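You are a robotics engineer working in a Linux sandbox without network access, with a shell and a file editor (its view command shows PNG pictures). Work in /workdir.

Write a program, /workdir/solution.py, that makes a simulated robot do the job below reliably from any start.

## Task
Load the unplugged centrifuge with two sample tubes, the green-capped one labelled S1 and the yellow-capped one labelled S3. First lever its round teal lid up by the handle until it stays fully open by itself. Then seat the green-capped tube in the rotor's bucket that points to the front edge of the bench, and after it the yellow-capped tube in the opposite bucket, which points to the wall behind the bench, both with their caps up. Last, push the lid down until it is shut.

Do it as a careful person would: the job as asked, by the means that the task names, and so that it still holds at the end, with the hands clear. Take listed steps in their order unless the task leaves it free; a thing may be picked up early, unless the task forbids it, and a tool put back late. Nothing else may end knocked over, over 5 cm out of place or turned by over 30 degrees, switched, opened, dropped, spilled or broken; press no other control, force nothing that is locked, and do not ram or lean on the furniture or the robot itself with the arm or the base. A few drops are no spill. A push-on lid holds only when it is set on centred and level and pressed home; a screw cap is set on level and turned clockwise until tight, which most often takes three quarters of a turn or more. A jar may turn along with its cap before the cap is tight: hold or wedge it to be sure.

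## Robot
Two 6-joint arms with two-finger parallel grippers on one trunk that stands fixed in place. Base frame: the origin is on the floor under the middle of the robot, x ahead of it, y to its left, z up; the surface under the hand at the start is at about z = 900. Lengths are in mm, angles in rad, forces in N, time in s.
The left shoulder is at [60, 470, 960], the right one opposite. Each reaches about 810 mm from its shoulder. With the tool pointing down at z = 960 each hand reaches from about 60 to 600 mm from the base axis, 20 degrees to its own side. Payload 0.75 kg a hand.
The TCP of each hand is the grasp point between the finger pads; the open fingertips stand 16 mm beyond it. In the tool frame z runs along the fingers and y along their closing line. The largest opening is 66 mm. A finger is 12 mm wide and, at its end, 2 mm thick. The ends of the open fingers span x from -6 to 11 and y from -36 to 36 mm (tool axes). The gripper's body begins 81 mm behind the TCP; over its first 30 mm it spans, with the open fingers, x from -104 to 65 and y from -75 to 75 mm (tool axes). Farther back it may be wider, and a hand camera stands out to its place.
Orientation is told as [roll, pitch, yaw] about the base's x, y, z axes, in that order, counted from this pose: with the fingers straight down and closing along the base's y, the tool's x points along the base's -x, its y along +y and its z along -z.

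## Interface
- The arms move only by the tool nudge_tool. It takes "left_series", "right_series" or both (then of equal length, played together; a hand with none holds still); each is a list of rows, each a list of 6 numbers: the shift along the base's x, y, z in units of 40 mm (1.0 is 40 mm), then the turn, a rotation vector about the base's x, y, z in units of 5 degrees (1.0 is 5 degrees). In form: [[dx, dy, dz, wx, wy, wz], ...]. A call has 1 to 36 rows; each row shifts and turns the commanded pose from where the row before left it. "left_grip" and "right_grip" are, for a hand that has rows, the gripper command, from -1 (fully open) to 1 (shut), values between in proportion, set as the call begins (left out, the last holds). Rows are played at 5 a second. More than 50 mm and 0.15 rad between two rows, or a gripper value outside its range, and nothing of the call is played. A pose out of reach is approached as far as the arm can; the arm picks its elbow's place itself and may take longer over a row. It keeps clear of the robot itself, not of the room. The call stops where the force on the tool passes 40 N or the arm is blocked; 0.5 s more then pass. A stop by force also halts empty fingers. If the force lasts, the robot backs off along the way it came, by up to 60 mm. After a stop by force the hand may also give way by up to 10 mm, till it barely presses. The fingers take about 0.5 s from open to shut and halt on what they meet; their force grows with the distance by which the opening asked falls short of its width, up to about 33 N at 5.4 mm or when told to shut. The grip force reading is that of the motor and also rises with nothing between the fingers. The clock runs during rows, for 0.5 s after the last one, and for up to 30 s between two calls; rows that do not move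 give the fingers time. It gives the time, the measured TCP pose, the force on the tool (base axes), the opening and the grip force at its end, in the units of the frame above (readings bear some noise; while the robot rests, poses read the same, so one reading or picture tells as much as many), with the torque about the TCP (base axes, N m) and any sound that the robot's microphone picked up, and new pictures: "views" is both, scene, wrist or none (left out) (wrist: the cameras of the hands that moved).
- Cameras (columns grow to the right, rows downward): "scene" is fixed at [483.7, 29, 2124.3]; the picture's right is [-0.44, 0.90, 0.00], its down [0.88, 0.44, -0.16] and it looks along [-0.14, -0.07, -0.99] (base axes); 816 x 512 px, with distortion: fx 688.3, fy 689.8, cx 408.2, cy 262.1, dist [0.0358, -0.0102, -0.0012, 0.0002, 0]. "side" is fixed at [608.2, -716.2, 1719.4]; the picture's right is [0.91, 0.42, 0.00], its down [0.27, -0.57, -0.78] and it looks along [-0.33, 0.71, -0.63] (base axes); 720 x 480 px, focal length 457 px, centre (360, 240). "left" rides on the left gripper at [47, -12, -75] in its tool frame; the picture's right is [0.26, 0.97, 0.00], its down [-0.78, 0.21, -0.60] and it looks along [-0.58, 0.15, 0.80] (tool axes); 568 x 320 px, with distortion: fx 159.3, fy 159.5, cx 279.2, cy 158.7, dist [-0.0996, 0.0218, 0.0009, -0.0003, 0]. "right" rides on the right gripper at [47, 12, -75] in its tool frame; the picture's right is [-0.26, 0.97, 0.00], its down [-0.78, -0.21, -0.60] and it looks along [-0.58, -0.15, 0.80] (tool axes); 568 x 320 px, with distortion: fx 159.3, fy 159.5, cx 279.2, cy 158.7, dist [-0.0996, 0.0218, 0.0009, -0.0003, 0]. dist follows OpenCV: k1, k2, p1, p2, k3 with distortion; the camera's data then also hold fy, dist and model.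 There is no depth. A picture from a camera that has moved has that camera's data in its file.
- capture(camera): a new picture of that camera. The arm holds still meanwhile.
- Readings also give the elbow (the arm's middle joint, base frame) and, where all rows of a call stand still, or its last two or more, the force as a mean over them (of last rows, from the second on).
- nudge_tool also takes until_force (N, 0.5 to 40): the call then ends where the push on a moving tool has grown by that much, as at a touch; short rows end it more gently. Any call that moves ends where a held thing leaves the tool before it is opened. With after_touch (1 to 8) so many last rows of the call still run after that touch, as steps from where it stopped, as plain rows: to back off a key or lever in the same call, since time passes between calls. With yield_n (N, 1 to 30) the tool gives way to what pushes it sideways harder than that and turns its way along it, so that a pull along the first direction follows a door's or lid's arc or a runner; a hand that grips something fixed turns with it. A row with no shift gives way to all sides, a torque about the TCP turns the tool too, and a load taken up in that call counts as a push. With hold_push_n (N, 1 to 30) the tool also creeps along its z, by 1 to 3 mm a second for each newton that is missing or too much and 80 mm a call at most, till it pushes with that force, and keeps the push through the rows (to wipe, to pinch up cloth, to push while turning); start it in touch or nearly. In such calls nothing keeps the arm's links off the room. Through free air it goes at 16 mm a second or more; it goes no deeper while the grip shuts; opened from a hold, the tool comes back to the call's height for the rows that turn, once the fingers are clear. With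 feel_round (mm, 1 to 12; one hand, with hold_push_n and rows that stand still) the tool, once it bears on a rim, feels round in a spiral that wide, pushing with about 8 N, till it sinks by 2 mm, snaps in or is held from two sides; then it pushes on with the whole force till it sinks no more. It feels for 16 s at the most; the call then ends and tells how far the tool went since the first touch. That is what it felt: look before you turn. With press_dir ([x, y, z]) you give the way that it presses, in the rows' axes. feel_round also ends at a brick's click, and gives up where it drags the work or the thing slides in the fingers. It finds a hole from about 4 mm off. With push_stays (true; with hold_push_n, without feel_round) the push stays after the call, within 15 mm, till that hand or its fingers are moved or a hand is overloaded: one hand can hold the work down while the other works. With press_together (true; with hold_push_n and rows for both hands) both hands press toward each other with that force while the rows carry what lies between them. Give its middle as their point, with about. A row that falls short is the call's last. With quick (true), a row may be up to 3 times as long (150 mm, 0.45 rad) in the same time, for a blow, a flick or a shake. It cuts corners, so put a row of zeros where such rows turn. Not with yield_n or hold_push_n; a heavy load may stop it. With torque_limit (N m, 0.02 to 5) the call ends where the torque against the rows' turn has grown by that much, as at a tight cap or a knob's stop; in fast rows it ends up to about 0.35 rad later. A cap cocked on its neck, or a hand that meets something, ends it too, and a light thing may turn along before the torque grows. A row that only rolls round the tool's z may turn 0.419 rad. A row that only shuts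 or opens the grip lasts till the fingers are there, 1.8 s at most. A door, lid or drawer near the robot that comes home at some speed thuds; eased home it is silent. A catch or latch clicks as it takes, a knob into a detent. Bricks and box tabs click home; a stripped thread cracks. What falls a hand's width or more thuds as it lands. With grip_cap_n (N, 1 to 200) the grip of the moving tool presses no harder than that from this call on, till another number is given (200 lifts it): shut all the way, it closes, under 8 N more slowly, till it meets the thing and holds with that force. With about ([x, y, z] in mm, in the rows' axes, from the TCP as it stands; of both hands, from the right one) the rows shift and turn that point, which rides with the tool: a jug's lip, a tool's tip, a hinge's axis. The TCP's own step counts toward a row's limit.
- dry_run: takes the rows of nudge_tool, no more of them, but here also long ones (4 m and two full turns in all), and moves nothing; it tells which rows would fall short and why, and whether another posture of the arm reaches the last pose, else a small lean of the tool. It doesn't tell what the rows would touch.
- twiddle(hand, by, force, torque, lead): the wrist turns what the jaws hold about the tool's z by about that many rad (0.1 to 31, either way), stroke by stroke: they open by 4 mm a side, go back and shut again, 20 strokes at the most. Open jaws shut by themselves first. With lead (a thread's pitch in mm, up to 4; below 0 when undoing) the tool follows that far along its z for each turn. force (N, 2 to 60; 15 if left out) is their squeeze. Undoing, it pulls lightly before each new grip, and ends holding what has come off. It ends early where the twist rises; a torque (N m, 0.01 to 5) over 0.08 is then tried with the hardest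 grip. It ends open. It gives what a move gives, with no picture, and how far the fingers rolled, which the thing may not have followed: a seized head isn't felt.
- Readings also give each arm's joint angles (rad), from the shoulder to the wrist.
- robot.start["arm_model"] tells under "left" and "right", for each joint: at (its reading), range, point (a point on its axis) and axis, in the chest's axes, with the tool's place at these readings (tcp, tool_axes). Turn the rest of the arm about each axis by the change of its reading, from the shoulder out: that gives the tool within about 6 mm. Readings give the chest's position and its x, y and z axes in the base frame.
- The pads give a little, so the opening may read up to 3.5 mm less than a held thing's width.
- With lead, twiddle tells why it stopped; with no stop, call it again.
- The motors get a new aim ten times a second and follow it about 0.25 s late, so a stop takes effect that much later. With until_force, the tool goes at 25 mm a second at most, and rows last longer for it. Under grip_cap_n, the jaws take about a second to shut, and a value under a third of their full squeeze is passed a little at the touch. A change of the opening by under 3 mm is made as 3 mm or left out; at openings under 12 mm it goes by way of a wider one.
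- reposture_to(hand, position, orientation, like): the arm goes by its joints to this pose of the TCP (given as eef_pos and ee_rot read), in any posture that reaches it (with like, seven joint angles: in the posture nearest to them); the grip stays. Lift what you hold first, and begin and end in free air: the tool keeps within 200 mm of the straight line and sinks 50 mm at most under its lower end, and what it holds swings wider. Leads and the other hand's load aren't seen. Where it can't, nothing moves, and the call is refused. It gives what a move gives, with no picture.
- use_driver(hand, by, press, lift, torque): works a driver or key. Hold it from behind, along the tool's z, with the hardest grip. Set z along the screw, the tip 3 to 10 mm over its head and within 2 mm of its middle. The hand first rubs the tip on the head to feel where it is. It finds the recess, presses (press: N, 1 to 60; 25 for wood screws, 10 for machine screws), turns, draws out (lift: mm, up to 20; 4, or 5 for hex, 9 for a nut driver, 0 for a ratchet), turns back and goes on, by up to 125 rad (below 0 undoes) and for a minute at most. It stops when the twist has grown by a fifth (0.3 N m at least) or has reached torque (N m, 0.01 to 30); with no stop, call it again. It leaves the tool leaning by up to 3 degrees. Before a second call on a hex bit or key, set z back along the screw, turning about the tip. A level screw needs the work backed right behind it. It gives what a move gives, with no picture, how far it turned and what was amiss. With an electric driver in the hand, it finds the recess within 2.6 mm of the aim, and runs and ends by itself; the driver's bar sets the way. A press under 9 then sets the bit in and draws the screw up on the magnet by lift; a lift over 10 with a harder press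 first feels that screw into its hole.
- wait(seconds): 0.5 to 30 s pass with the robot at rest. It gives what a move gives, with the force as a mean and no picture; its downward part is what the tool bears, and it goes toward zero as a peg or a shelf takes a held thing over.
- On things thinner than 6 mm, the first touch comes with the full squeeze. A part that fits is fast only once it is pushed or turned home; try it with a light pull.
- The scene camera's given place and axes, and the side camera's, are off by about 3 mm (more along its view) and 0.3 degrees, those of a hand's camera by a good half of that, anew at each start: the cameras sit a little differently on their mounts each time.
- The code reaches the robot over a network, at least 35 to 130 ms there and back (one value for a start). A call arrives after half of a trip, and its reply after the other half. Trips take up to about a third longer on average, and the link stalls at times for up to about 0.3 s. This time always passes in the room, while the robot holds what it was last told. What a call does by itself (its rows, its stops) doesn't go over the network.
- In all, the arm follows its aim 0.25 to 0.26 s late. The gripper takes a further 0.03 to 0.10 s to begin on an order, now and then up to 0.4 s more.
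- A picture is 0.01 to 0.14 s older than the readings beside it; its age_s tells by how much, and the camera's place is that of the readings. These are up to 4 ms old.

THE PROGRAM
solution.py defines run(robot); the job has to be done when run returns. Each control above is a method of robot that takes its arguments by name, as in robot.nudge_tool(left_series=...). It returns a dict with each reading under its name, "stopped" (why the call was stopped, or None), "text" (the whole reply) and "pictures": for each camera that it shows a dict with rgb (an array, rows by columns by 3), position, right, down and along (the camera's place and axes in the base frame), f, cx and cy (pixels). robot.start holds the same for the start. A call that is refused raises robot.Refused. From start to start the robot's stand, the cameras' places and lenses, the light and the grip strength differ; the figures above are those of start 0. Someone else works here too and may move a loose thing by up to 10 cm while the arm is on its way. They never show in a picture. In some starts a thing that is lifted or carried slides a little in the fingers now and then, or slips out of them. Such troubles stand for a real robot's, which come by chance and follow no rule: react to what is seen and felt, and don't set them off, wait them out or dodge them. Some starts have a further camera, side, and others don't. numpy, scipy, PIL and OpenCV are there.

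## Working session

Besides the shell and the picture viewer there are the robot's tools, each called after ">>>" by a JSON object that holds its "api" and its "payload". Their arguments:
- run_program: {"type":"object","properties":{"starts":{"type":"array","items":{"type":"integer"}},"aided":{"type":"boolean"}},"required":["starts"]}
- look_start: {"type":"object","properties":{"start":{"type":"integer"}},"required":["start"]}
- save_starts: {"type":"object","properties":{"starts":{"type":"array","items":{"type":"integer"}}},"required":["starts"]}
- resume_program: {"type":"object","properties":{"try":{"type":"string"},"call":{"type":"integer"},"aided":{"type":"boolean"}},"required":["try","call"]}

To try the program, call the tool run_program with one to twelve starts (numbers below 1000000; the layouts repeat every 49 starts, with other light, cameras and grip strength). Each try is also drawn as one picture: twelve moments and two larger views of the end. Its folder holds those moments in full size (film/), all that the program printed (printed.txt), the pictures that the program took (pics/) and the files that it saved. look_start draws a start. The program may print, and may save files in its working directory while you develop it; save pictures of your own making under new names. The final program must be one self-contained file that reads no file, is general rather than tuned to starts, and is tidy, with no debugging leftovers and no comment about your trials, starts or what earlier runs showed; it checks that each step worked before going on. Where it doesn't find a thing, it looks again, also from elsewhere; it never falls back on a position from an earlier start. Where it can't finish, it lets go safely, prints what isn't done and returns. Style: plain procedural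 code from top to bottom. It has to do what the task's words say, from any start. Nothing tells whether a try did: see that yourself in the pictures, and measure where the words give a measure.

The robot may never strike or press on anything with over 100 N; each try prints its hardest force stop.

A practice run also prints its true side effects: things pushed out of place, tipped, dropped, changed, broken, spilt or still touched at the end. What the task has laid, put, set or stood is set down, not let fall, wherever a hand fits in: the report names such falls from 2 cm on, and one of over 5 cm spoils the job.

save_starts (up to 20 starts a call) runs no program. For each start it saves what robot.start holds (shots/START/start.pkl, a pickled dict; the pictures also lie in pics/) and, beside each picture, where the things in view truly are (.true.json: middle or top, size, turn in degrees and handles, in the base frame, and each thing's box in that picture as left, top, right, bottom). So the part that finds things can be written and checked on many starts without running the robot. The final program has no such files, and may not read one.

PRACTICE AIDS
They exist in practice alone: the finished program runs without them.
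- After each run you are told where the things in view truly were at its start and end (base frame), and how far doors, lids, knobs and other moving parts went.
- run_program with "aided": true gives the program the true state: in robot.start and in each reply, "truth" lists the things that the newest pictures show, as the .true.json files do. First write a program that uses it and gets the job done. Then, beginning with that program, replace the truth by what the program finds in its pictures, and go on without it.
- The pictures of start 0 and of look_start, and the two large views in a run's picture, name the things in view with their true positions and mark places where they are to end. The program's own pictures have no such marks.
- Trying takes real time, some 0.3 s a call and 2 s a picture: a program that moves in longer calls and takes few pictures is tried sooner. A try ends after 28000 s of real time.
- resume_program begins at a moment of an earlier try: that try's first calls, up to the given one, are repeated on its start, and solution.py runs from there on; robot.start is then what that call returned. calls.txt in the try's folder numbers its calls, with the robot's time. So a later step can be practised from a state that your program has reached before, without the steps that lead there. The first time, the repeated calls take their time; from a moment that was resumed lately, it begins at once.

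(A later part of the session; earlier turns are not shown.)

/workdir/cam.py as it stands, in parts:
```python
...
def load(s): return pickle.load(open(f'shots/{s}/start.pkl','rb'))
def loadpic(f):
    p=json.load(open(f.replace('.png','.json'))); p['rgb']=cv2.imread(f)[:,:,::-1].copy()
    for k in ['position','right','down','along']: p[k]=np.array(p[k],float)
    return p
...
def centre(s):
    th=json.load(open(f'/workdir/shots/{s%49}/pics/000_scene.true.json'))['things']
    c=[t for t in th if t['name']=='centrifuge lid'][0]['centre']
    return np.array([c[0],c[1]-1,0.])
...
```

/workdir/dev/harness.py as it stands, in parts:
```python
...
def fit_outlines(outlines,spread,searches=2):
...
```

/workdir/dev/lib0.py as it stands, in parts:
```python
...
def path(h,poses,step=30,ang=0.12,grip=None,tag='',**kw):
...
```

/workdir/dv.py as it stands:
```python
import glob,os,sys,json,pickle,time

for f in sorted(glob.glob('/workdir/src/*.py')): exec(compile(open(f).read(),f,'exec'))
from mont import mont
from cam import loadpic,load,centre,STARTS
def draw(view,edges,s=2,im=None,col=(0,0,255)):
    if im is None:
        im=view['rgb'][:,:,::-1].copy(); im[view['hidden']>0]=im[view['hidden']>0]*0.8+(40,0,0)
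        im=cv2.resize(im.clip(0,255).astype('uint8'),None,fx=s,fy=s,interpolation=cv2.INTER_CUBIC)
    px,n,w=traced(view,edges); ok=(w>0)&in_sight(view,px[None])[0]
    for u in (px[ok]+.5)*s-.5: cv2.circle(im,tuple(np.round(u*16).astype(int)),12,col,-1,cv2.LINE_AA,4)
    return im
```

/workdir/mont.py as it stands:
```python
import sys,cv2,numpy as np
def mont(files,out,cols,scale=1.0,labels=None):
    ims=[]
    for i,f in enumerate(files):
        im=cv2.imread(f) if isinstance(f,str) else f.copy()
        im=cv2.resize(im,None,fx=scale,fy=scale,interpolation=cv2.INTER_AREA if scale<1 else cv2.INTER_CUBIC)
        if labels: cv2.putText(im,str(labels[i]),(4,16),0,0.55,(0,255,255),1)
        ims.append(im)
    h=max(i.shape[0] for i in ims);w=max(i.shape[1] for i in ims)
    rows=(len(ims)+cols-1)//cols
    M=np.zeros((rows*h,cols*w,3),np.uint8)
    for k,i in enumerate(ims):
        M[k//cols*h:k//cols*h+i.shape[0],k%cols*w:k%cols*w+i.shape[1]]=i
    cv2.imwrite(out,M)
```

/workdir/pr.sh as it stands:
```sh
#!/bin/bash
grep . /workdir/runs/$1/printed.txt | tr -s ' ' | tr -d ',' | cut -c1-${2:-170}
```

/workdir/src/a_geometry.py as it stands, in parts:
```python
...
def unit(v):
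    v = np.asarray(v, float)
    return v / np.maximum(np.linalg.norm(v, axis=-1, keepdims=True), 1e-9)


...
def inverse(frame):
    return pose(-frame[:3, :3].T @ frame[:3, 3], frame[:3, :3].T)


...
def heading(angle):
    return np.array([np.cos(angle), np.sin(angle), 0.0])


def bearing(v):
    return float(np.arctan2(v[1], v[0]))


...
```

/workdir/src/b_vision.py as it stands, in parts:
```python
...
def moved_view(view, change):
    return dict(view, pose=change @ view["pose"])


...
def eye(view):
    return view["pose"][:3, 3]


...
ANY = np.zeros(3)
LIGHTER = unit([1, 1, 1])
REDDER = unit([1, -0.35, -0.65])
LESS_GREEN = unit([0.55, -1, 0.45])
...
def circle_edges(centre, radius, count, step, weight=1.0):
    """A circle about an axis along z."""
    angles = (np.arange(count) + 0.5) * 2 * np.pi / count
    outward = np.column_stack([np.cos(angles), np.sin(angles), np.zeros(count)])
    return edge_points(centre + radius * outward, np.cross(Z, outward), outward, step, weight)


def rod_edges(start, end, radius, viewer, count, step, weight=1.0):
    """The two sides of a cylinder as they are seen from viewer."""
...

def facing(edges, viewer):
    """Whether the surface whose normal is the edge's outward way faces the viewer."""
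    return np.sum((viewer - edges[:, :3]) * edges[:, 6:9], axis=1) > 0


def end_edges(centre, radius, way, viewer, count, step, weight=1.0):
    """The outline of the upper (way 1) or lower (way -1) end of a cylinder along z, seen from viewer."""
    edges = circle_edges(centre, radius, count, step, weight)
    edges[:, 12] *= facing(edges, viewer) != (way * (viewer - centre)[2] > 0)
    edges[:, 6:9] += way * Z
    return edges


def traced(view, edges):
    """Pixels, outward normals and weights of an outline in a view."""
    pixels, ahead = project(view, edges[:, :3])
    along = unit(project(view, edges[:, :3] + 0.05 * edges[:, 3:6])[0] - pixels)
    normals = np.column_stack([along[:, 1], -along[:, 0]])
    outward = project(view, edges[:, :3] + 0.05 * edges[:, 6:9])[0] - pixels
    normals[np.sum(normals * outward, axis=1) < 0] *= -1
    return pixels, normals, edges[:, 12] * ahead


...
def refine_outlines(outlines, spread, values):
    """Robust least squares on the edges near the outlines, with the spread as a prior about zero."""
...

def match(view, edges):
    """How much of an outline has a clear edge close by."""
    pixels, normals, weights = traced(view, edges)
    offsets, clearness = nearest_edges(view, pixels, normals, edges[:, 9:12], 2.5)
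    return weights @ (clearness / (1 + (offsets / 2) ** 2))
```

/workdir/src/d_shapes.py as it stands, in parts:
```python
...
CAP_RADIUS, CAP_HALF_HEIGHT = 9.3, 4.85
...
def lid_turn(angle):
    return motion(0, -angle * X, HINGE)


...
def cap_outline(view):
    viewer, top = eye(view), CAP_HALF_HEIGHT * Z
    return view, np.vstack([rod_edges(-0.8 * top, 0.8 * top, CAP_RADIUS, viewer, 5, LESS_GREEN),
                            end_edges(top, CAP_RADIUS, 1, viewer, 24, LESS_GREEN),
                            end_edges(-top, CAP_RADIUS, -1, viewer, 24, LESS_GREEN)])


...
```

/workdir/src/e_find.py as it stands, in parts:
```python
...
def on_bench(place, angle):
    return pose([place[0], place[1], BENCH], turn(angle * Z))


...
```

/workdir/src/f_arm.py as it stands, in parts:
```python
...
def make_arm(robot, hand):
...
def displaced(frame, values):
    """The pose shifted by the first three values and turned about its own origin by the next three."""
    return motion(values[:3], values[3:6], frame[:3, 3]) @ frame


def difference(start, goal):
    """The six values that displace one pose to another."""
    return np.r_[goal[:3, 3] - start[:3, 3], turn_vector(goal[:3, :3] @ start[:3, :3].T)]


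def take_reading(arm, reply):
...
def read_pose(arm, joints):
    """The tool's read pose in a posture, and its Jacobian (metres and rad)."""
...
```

View /workdir/m.png

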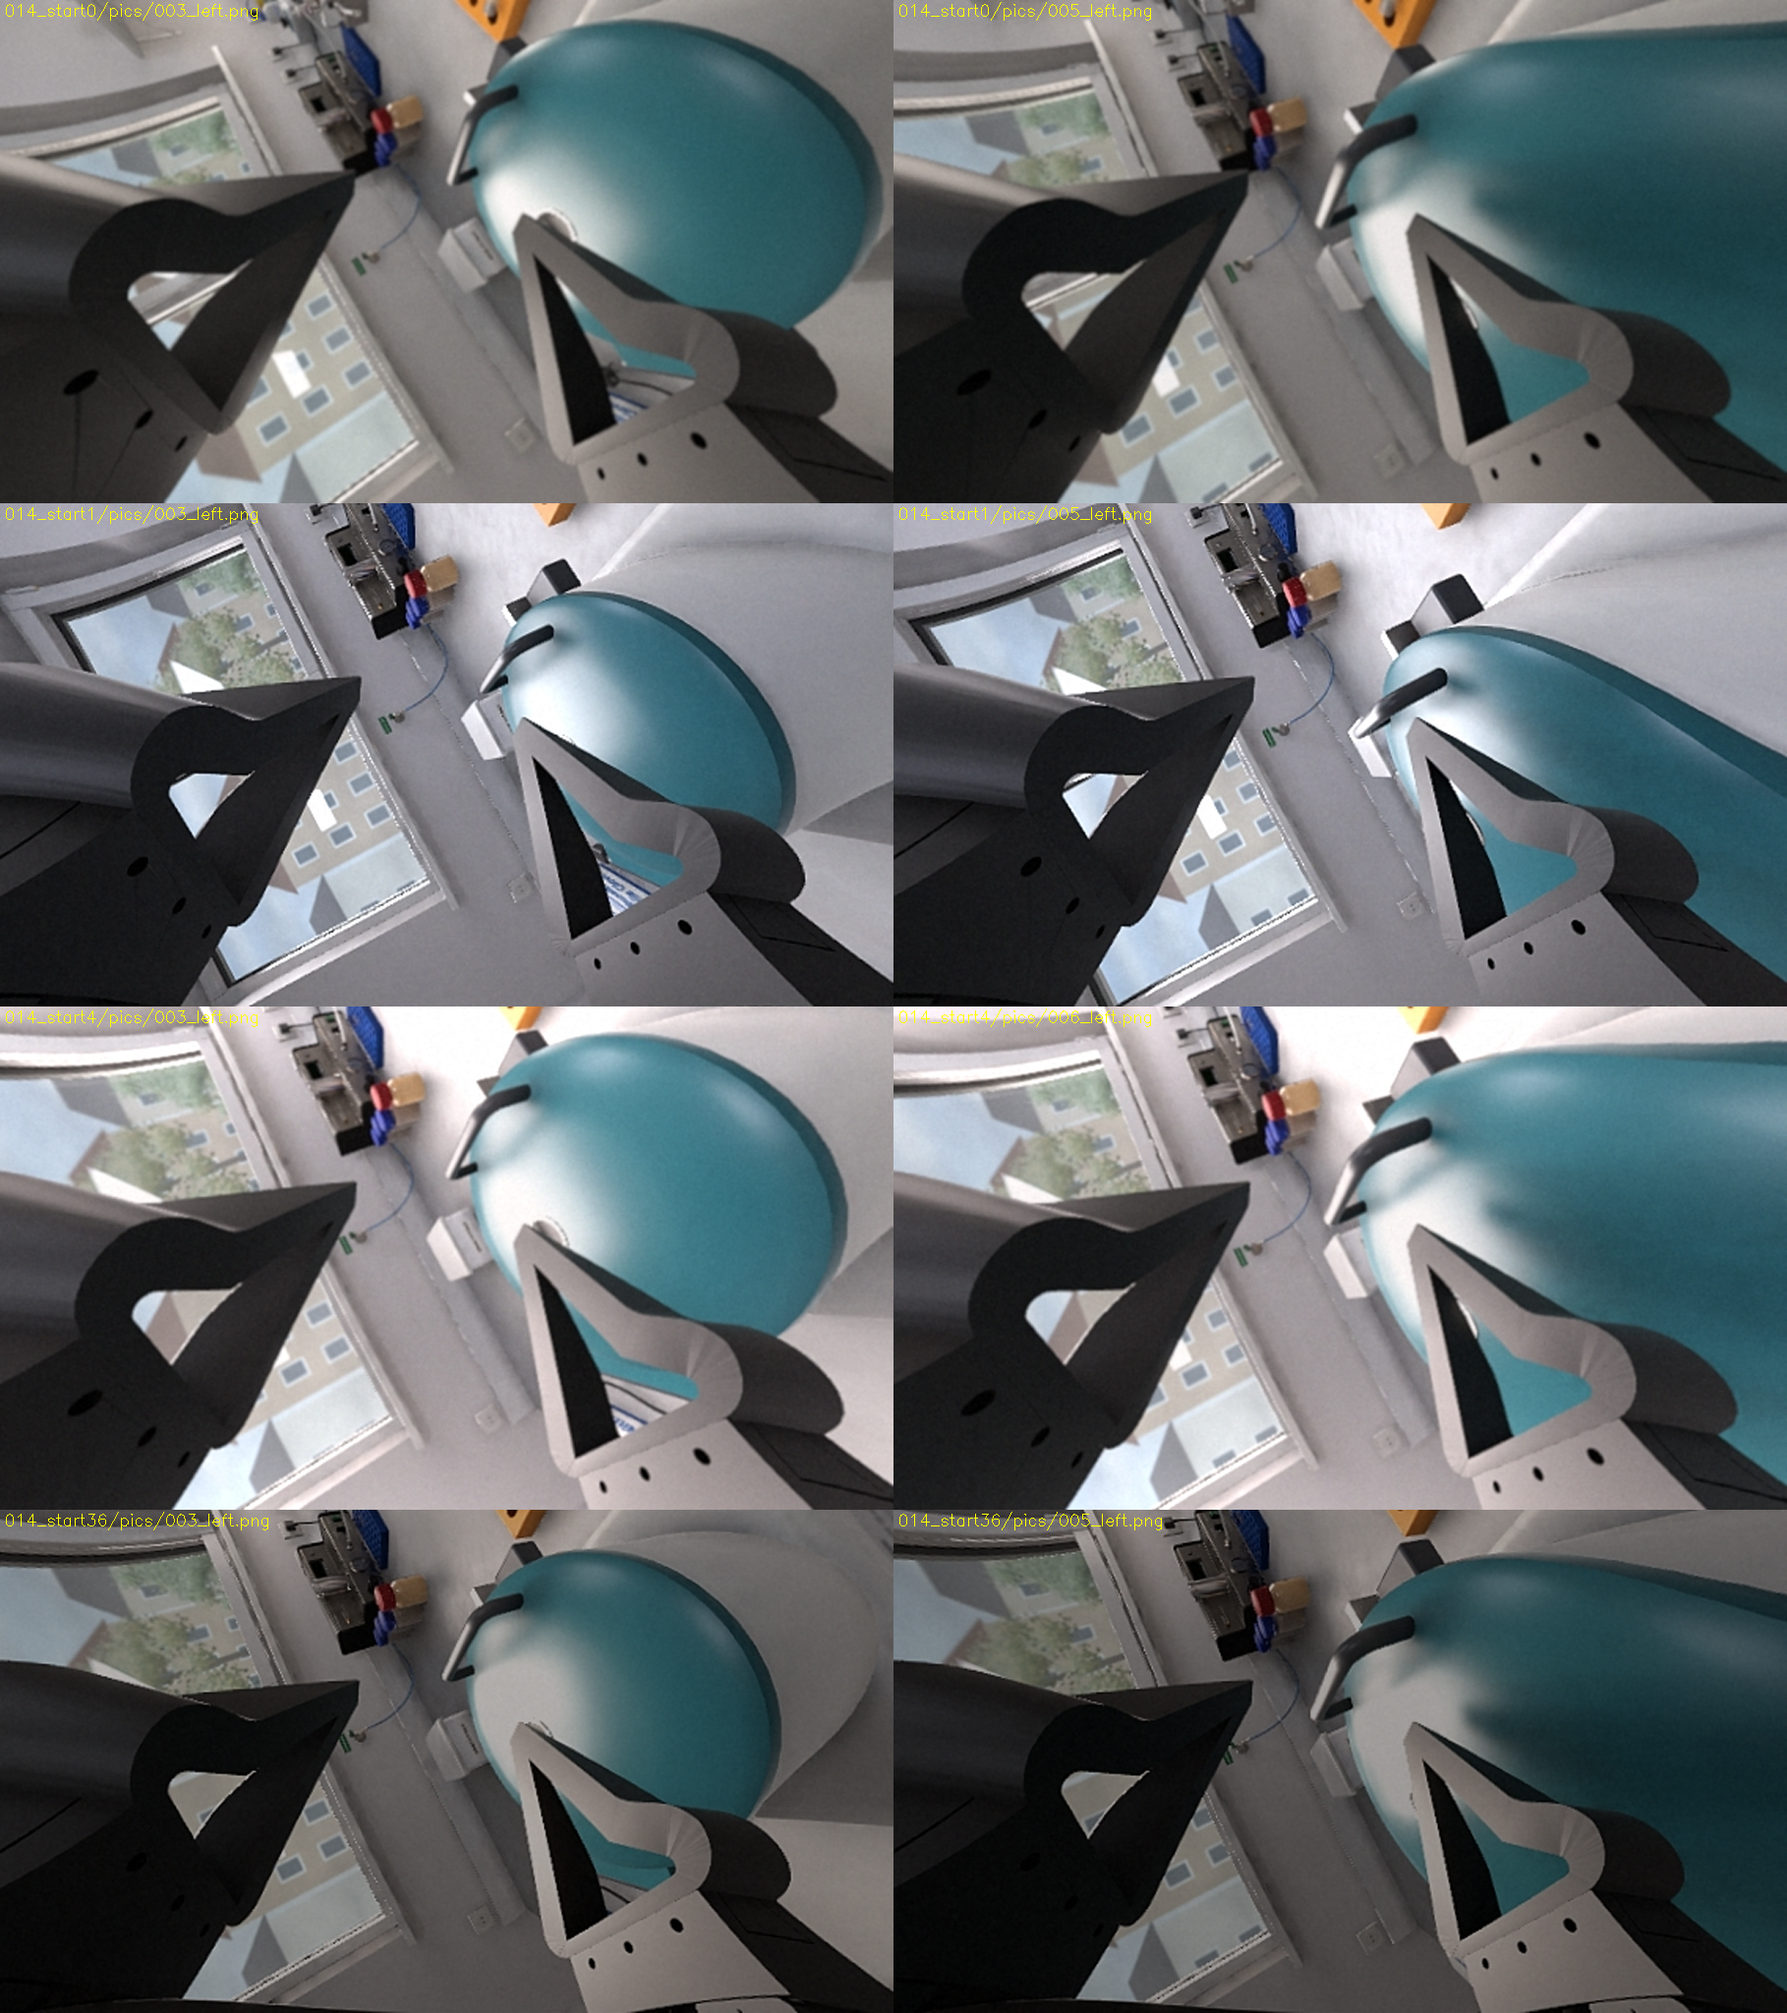

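```bash
cd /workdir && python -c "
import json
for t in json.load(open('shots/0/pics/000_scene.true.json'))['things']:
    if 'centrif' in t['name'] or 'tube' in t['name']: print(t)
"; ./pr.sh 014_start1 | head -12; ./pr.sh 014_start36 | head -12
python - <<'E'
import re
s=open('/workdir/src/b_vision.py').read()
a=s.index('def facing(');b=s.index('def traced(')
s=s[:a]+'''def lathe_edges(profile, viewer, count, step):
    """The outline, seen from viewer, of a convex solid turned about z. Its profile lists (radius, height) upward."""
    corners = np.vstack([[0, profile[0][1]], profile, [0, profile[-1][1]]])
    normals = unit(np.diff(corners, axis=0))[:, ::-1] * [1, -1]
    rings = []
    for (radius, height), below, above in zip(profile, normals, normals[1:]):
        ring = circle_edges(height * Z, radius, count, step)
        faces = [ring[:, 6:9] * normal[0] + Z * normal[1] for normal in (below, above)]
        seen = [np.sum((viewer - ring[:, :3]) * face, axis=1) > 0 for face in faces]
        ring[:, 6:9], ring[:, 12] = faces[0] + faces[1], seen[0] != seen[1]
        rings.append(ring)
    return np.vstack(rings)


'''+s[b:]
s=s.replace('\n\n\n\n\ndef match','\n\n\ndef match')
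open('/workdir/src/b_vision.py','w').write(s)
s=open('/workdir/src/d_shapes.py').read()
s=s.replace('''    viewer, top = eye(view), CAP_HALF_HEIGHT * Z
    return view, np.vstack([rod_edges(-0.8 * top, 0.8 * top, CAP_RADIUS, viewer, 5, LESS_GREEN),
                            end_edges(top, CAP_RADIUS, 1, viewer, 24, LESS_GREEN),
                            end_edges(-top, CAP_RADIUS, -1, viewer, 24, LESS_GREEN)])''','''    top, profile = 0.8 * CAP_HALF_HEIGHT * Z, [(CAP_RADIUS, -CAP_HALF_HEIGHT), (CAP_RADIUS, CAP_HALF_HEIGHT)]
    return view, np.vstack([rod_edges(-top, top, CAP_RADIUS, eye(view), 5, LESS_GREEN),
                            lathe_edges(profile, eye(view), 24, LESS_GREEN)])''')
open('/workdir/src/d_shapes.py','w').write(s)
E
cat >> dv.py <<'E'
class Replay:
    def __init__(s,run):
        s.d=f'/workdir/runs/{run}/';s.log=pickle.load(open(s.d+'log.pkl','rb'))
        s.start=dict(s.log[0][3]);s.start['pictures']={c:loadpic(s.d+f'pics/000_{c}.png') for c in('left','right','scene')}
        s.n=0
    def capture(s,camera): return {'pictures':{camera:loadpic(s.d+f'pics/{s.n:03d}_{camera}.png')}}
    def pics(s,cam): return sorted(int(os.path.basename(f)[:3]) for f in glob.glob(s.d+f'pics/*_{cam}.png'))
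    def look(s,arm,n):
        s.n=n
        for e in s.log:
            if e[0]<n and 'left_eef_pos' in e[3]: rep=e[3]
        take_reading(arm,rep);return look(arm)
E
```

```text
{'name': 'centrifuge lid', 'centre': [440.0, 51.0, 1063.0], 'handles': [[440.0, -38.0, 1101.0]], 'moves': 'turns', 'axis': [-1.0, 0.0, 0.0], 'pivot': [440.0, 184.0, 1057.0], 'now': -0.0, 'shut_open': [0.0, 100.0], 'box': [354, 277, 531, 434]}
{'name': 'sample tube', 'centre': [422.0, -200.0, 938.0], 'size': [16.0, 16.0, 65.0], 'yaw': -90.0, 'tilt': 90, 'foot_top_z': [930.0, 946.0], 'box': [294, 268, 316, 300]}
{'name': 'left centrifuge bucket', 'top': [385.0, 50.0, 980.0], 'size': [18.0, 18.0], 'yaw': 0.0}
{'name': 'sample tube', 'centre': [422.0, -320.0, 938.0], 'size': [16.0, 16.0, 65.0], 'yaw': -90.0, 'tilt': 90, 'foot_top_z': [930.0, 946.0], 'box': [234, 238, 257, 270]}
{'name': 'tube cap', 'centre': [393.0, -320.0, 938.0], 'size': [19.0, 19.0, 10.0], 'yaw': -90.0, 'tilt': 90, 'foot_top_z': [928.0, 948.0], 'box': [247, 232, 260, 242]}
{'name': 'bench centrifuge cord', 'centre': [457.0, 328.0, 911.0], 'corners': [[720.0, 350.0, 933.0], [605.0, 406.0, 903.0], [292.0, 259.0, 903.0], [319.0, 140.0, 930.0]], 'top_z': 934.0, 'box': [513, 314, 608, 525]}
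{'name': 'tube stand', 'centre': [440.0, -260.0, 915.0], 'size': [170.0, 80.0, 30.0], 'yaw': -90.0, 'tilt': 0, 'foot_top_z': [900.0, 930.0], 'box': [220, 236, 327, 319]}
{'name': 'tube cap', 'centre': [393.0, -200.0, 938.0], 'size': [19.0, 19.0, 10.0], 'yaw': -90.0, 'tilt': 90, 'foot_top_z': [928.0, 948.0], 'box': [309, 262, 320, 272]}
[586.7 98.6 900. ]
 fit[2] share 0.23 sup 21 [-1.3 -1.4 -0.4 -4.8 0.3 -7.4]
False [0. 0. 0.] [0. 0. 0.]
 fit[4] share 0.10 sup 9 [ 1.2 2.8 0.7 0.3 -0.1 0.2]
False [0. 0. 0.] [0. 0. 0.]
[10] left t 16.2 [ 567.8 6.4 1108.8] err -3.625363019360634 -246.1446598281576 F [-5.1 -7.8 16.7] gap 27.8 q [0.78 0.54 1.02 -0.31 0.44 1.39]
[12] left t 18.9 [ 572.4 11.2 1096.9] err 0.9746369806393886 28.875081834637495 F [-4.4 -4.6 13.4] gap 0.0 q [0.77 0.55 1.03 -0.3 0.45 1.38]
[13] 10 -0.0 7.8 left t 21.6 [ 573. 21.4 1129.8] err 1.5383013627296123 -17.71433428081291 F [16.3 -17.9 5.2] gap 0.0 q [0.74 0.49 1.09 -0.21 0.34 1.41]
[14] 20 -0.0 17.9 left t 24.0 [ 574.4 36.7 1166. ] err 2.880814965532295 -139.4008876173276 F [19.0 -16.9 6.5] gap 0.0 q [0.7 0.42 1.14 0.03 0.23 1.3]
[15] 35 -0.0 33.6 left t 27.2 [ 573.8 73.9 1214.9] err 2.158911595620225 -124.97861047634085 F [18.1 -8.5 1.5] gap 0.0 q [0.62 0.32 1.22 0.7 0.17 0.77]
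[16] 50 -0.0 49.2 left t 30.4 [ 573.3 121.2 1253.4] err 1.5017949788698388 -143.38416877792736 F [15.9 -8.3 1.7] gap 0.0 q [0.53 0.22 1.28 1.09 0.23 0.46]
[17] 65 -0.0 64.4 left t 33.7 [ 573.5 176.1 1277.3] err 1.5201723530651634 -151.91452277773342 F [15.7 -8.6 4.4] gap 0.0 q [0.41 0.14 1.34 1.31 0.33 0.28]
[536. 50.7 900. ]
 fit[2] share 0.27 sup 28 [-5.8 -1.1 8.5 3.4 -1.7 0.4]
False [0. 0. 0.] [0. 0. 0.]
 fit[4] share 0.19 sup 17 [-0.2 -1.7 0.6 -0.2 0.3 0.3]
False [0. 0. 0.] [0. 0. 0.]
[6] left t 12.5 [ 520.8 -37.8 1099.3] err -0.754939277624544 -21.913429006038278 F [-16.7 19.5 -7.8] gap 30.0 q [0.88 0.57 0.97 -0.3 0.55 1.44]
[8] left t 15.4 [ 521.3 -39.4 1102.5] err -0.25493927762454405 -113.58667622697007 F [-1.3 0.2 3.8] gap 9.8 q [0.88 0.57 0.95 -0.3 0.55 1.42]
 [9] t=17.4 stopped in row 6 (left hand): the force on the tool passed its limit at 40 N (the readings are from after the stop); the commanded pose is now the measured on
[9] 10 0.9 1.1 left t 17.4 [ 520.7 -38.3 1105.6] err -0.7805157403645353 -681.5567122341067 F [-0.8 3.8 -5.5] gap 9.8 q [0.87 0.55 0.99 -0.25 0.49 1.42]
real 24 calls 9
```

```bash
cd /workdir && cat > x9.py <<'E'
from dv import *
V=[]
for s in (0,1,4,36):
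    R=Replay(f'014_start{s}');L=make_arm(R,'left');c=on_bench(centre(s),0)
    for n in R.pics('left')[1:4]:
        v=R.look(L,n);V.append((v,inverse(c)@L['read'],s,n))
def lid(view,g):
    R_,z0,z1,z2,z3,hy,hz,hl,hr,pr=g
    H=np.array([0,hy,hz]);ends=[H+sd*hl*X for sd in(-1,1)];e=eye(view)
    E=[rod_edges(p-8*Z,p-26*Z,pr,e,6,LIGHTER) for p in ends]+[rod_edges(ends[0]+8*X,ends[1]-5*X,hr,e,12,ANY)]
    E.append(lathe_edges([(R_,z0),(R_,z1),(80,z2),(40,z3)],e,90,REDDER))
    return view,np.vstack(E)
g0=np.array([117.5,157,166,171,174,-88,201,42.5,5,5])
def cam(v,T,x): return moved_view(v,displaced(T,x))
sp=[8]*3+[.07]*3
W=[]
for v,T,s,n in V:
    t=time.time();f=fit_outlines(lambda x:[lid(cam(v,T,x),g0)],sp,4);print(s,n,f['values'][:3],np.degrees(f['values'][3:]),round(f['share'],2),round(time.time()-t,1),np.sqrt(np.diag(f['covariance']))[:3]);W.append((v,displaced(T,f['values'])))
ol=lambda x:[lid(cam(v,T,x[10+6*i:]),g0+x[:10]) for i,(v,T) in enumerate(W)]
S=np.array([.01,.01,3,3,3,2,2,2,1,1]+sp*len(W))
f=fit_outlines(ol,S,0);f=refine_outlines(ol,S,f['values'])
print((g0+f['values'][:10]).round(2).tolist(),f['share'])
for i,(v,T,s,n) in enumerate(V):
    d=difference(T,displaced(W[i][1],f['values'][10+6*i:]));print(s,n,d[:3],np.degrees(d[3:]))
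mont([draw(w,e,2)[:560,500:] for w,e in ol(f['values'])],'m.png',3)
E
python x9.py
```

```text
0 3 [ 2.   3.3 -1.1] [ 3.1 -4.2 -3.7] 0.43 0.5 [0.4 1.1 0.7]
0 5 [-1.3  5.3  3.5] [ 3.3 -3.3 -4.6] 0.52 0.4 [0.5 0.7 0.7]
0 9 [0.7 2.2 2. ] [ 3.6 -4.6 -3.2] 0.66 0.4 [1.  0.3 0.9]
1 3 [-16.  -13.9  11.3] [ 1.1 -5.4 -3.6] 0.53 0.5 [0.8 1.  0.8]
1 5 [-17.1 -17.   12.3] [ 1.1 -4.9 -3.2] 0.55 0.4 [0.8 0.4 1.2]
1 13 [ -9.4 -15.8   9.4] [-0.4  0.9 -0. ] 0.42 0.4 [2.9 1.2 3.1]
4 3 [5.8 8.9 0.8] [-0.   0.5 -1.2] 0.45 0.5 [0.4 1.  0.5]
4 6 [2.8 9.5 3.7] [ 0.4  0.5 -1.3] 0.56 0.4 [0.5 0.5 0.7]
4 10 [6.2 6.5 1.9] [ 0.7 -0.6  0.2] 0.6 0.4 [1.  0.2 0.5]
36 3 [4.6 9.2 4.1] [-1.4  1.4 -1.1] 0.53 0.5 [0.4 0.9 0.6]
36 5 [ 0.6 10.5  5.9] [-1.4  1.6 -1.5] 0.53 0.5 [0.5 0.6 0.7]
36 9 [5.  7.3 4.3] [-1.7  1.5 -0.2] 0.65 0.4 [1.  0.3 0.6]
[117.5, 157.0, 165.18, 171.0, 174.0, -88.35, 200.86, 43.93, 4.68, 4.72] 0.5581304414146834
0 3 [2.5 1.5 1.5] [ 4.3 -3.4 -3.8]
0 5 [0.2 2.2 1.2] [ 4.  -3.6 -3.8]
0 9 [1.8 1.  0.5] [ 4.3 -5.4 -2.8]
1 3 [-16.1 -16.1  12. ] [ 2.  -5.2 -3.4]
1 5 [-16.1 -17.9  10.7] [ 1.5 -4.9 -3.3]
1 13 [ -9.7 -16.    9.5] [-0.2  0.5  0. ]
4 3 [ 6.3  5.7 -0.8] [ 0.6  0.3 -0.7]
4 6 [5.  6.5 1.4] [ 0.8  0.2 -0.4]
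4 10 [ 8.6  5.1 -0. ] [ 1.1 -0.5  0.2]
36 3 [5.1 5.9 2.9] [-0.8  1.4 -0.4]
36 5 [3.8 6.8 3. ] [-0.9  1.3 -0.3]
36 9 [6.7 5.9 2.8] [-1.2  1.2  0.3]
```

View /workdir/m.png

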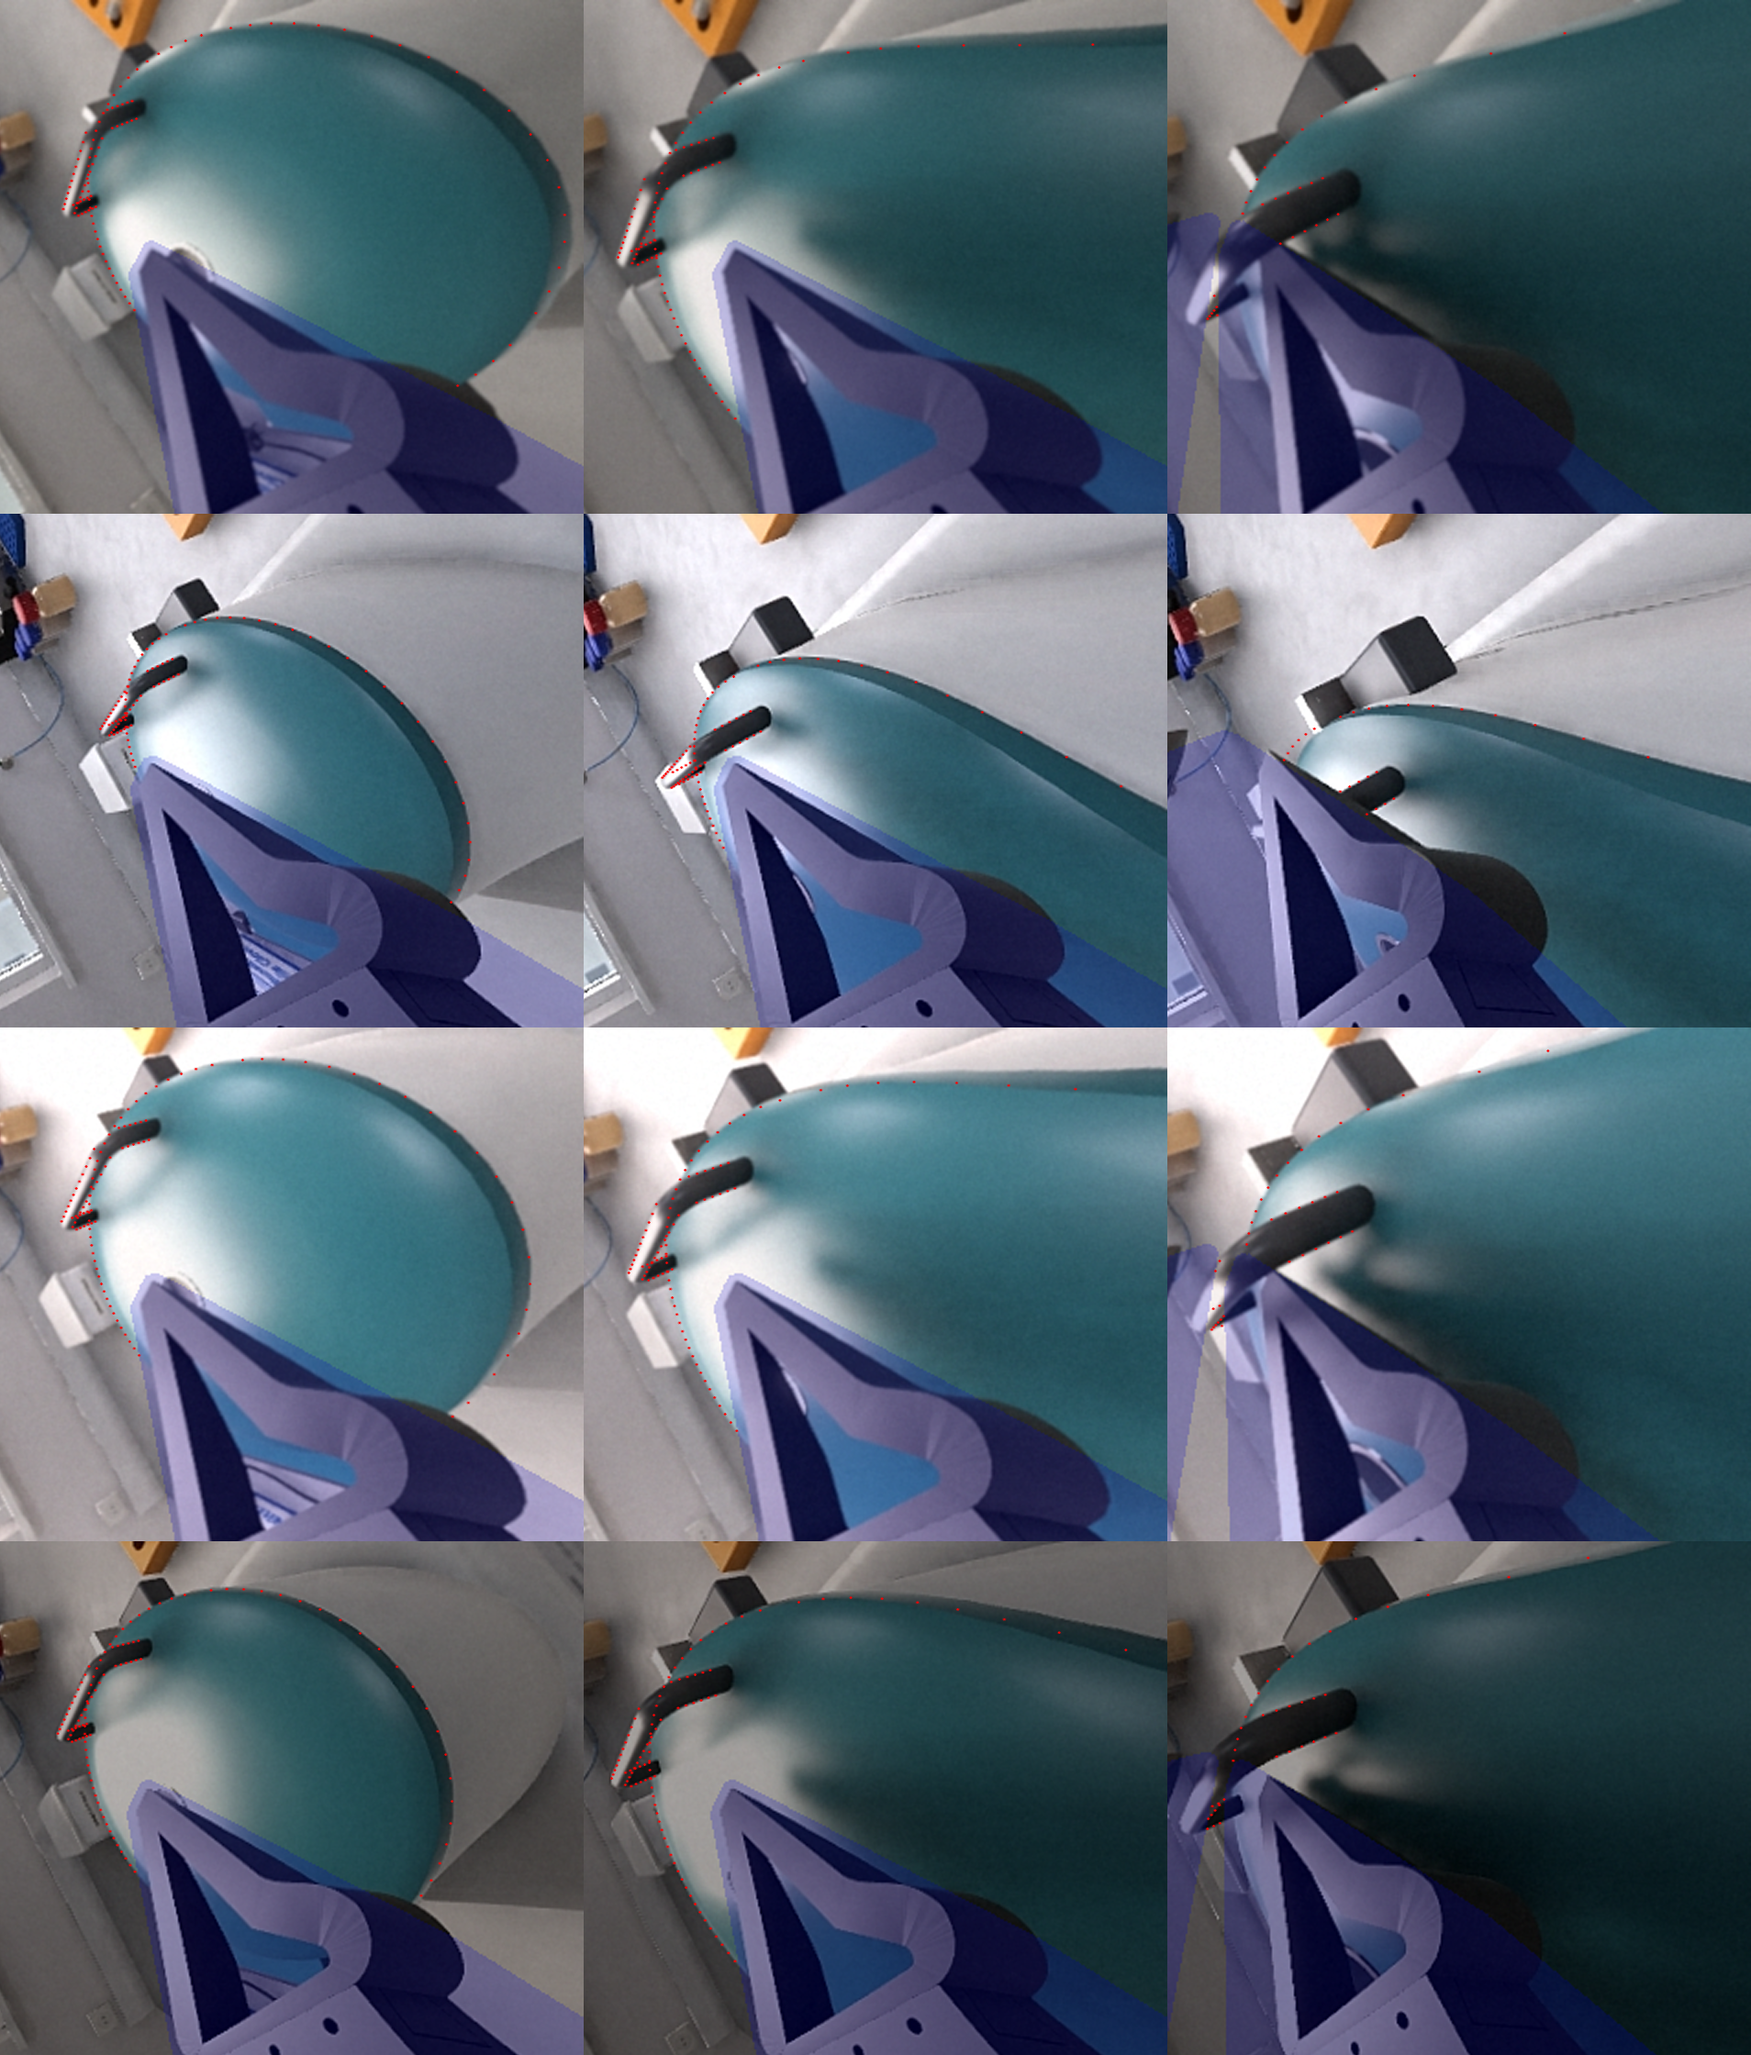

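```bash
cd /workdir && cat > x9.py <<'E'
from dv import *
V=[]
for s in (0,1,4,36):
    R=Replay(f'014_start{s}');L=make_arm(R,'left')
    for n in R.pics('left')[1:]:
        tr=[t for e in R.log if e[0]<=n for t in e[3].get('truth',[]) if t['name']=='centrifuge lid'][-1]
        yaw=bearing(-np.array(tr['axis']));c=on_bench(np.array(tr['pivot'])-134*heading(yaw+np.pi/2),yaw)@lid_turn(np.radians(tr['now']))
        if tr['now']>5 or n in(9,10,13) or (s==1 and n in(36,42)): continue
        v=R.look(L,n);V.append((v,inverse(c)@L['read'],s,n,c,read_pose(L,L['joints'])[1],L['joints']))
def lid(view,g):
    R_,r1,z1,r2,z2,hy,hz,hl,hr,pr=g
    H=np.array([0,hy,hz]);ends=[H+sd*hl*X for sd in(-1,1)];e=eye(view)
    E=[rod_edges(p-8*Z,p-26*Z,pr,e,6,LIGHTER) for p in ends]+[rod_edges(ends[0]+8*X,ends[1]-5*X,hr,e,12,ANY)]
    E.append(lathe_edges([(R_,157),(r1,z1),(r2,z2),(40,174)],e,90,REDDER))
    return view,np.vstack(E)
g0=np.array([118,114,164,100,168,-88.5,201,44,4.8,4.8])
def cam(v,T,x): return moved_view(v,displaced(T,x))
sp=[8]*3+[.07]*3
W=[]
for v,T,s,n,*_ in V:
    t=time.time();f=fit_outlines(lambda x:[lid(cam(v,T,x),g0)],sp,4);print(s,n,round(f['share'],2),end='; ');W.append((v,displaced(T,f['values'])))
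ol=lambda x:[lid(cam(v,T,x[10+6*i:]),g0+x[:10]) for i,(v,T) in enumerate(W)]
S=np.array([.01,3,3,.01,3,.5,.5,2,1,1]+sp*len(W))
f=fit_outlines(ol,S,0);f=refine_outlines(ol,S,f['values'])
print((g0+f['values'][:10]).round(2).tolist(),f['share'])
for i,(v,T,s,n,c,J,q) in enumerate(V):
    d=difference(c@T,c@displaced(W[i][1],f['values'][10+6*i:]));print(s,n,d[:3],np.degrees(d[3:]),'dq',np.degrees(np.linalg.solve(J,d/np.repeat([1000,1],3))),q)
mont([draw(w,e,1.2) for w,e in ol(f['values'])],'m.png',3,0.9)
E
python x9.py
```

```text
0 3 0.42; 0 5 0.47; 0 38 0.0; 0 60 0.47; 1 3 0.47; 1 5 0.5; 1 64 0.55; 4 3 0.45; 4 6 0.51; 4 40 0.0; 4 62 0.53; 36 3 0.54; 36 5 0.5; [118.0, 118.39, 163.18, 100.0, 168.0, -88.34, 200.89, 44.52, 4.66, 4.62] 0.5639712790020274
0 3 [2.9 0.4 1.8] [ 4.5 -2.9 -3.7] dq [-0.8  0.7 -1.9  3.1  2.  -9.5] [ 1.   0.   1.5 -0.3  0.6  1.5]
0 5 [0.5 1.8 1.4] [ 4.1 -3.  -3.7] dq [-0.5 -0.  -0.8  3.2  1.2 -9.3] [ 1.   0.2  1.4 -0.4  0.5  1.6]
0 38 [0. 0. 0.] [0. 0. 0.] dq [-0.  0.  0.  0.  0. -0.] [ 0.9  0.2  1.4  0.1  0.6 -0. ]
0 60 [1.3 0.7 0.9] [ 3.3 -3.4 -4.5] dq [-0.7  0.3 -0.9  2.2  1.2 -8.5] [ 0.9  0.1  1.4 -0.   0.7  0.1]
1 3 [-15.8 -16.1  12.4] [ 2.  -4.7 -3.4] dq [ 2.6 -0.8  0.4 -4.1 -1.7 -0.7] [ 0.8  0.2  1.3 -0.4  0.5  1.5]
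1 5 [-16.2 -18.1  10.9] [ 1.6 -4.4 -3.3] dq [ 2.5 -0.7  0.7 -4.4 -2.   0.1] [ 0.8  0.4  1.2 -0.4  0.4  1.5]
1 64 [ -9.2 -11.   10.2] [ 1.8 -4.6 -2. ] dq [ 2.3 -1.1  1.1 -3.9 -2.4 -0.7] [ 0.7  0.3  1.1 -0.   0.8  0. ]
4 3 [ 6.7  4.6 -0.4] [ 0.9  0.8 -0.3] dq [-1.8  0.4 -0.9  4.5  0.8 -5.1] [ 0.9 -0.2  1.8 -0.4  0.5  1.5]
4 6 [4.9 6.3 1.9] [ 1.1  0.9 -0.3] dq [-1.6 -0.2 -1.   7.9  1.2 -8.6] [ 0.9 -0.1  1.8 -0.5  0.4  1.7]
4 40 [0. 0. 0.] [0. 0. 0.] dq [-0.  0.  0.  0.  0. -0.] [ 0.8 -0.   1.7  0.   0.5 -0.1]
4 62 [5.6 3.2 1.1] [ 0.9  1.1 -1.1] dq [-1.9  0.8 -1.8  4.7  2.3 -5.3] [ 0.8 -0.2  1.7 -0.   0.6  0. ]
36 3 [5.5 5.3 4.2] [-0.5  2.1 -0.2] dq [-1.5  0.3 -2.   5.3  2.  -3.9] [ 0.9  0.2  1.3 -0.3  0.6  1.4]
36 5 [4.  6.5 3.2] [-0.9  1.9 -0.1] dq [-1.3 -0.4 -0.5  4.8  0.9 -3.3] [ 0.9  0.4  1.1 -0.3  0.5  1.5]
```

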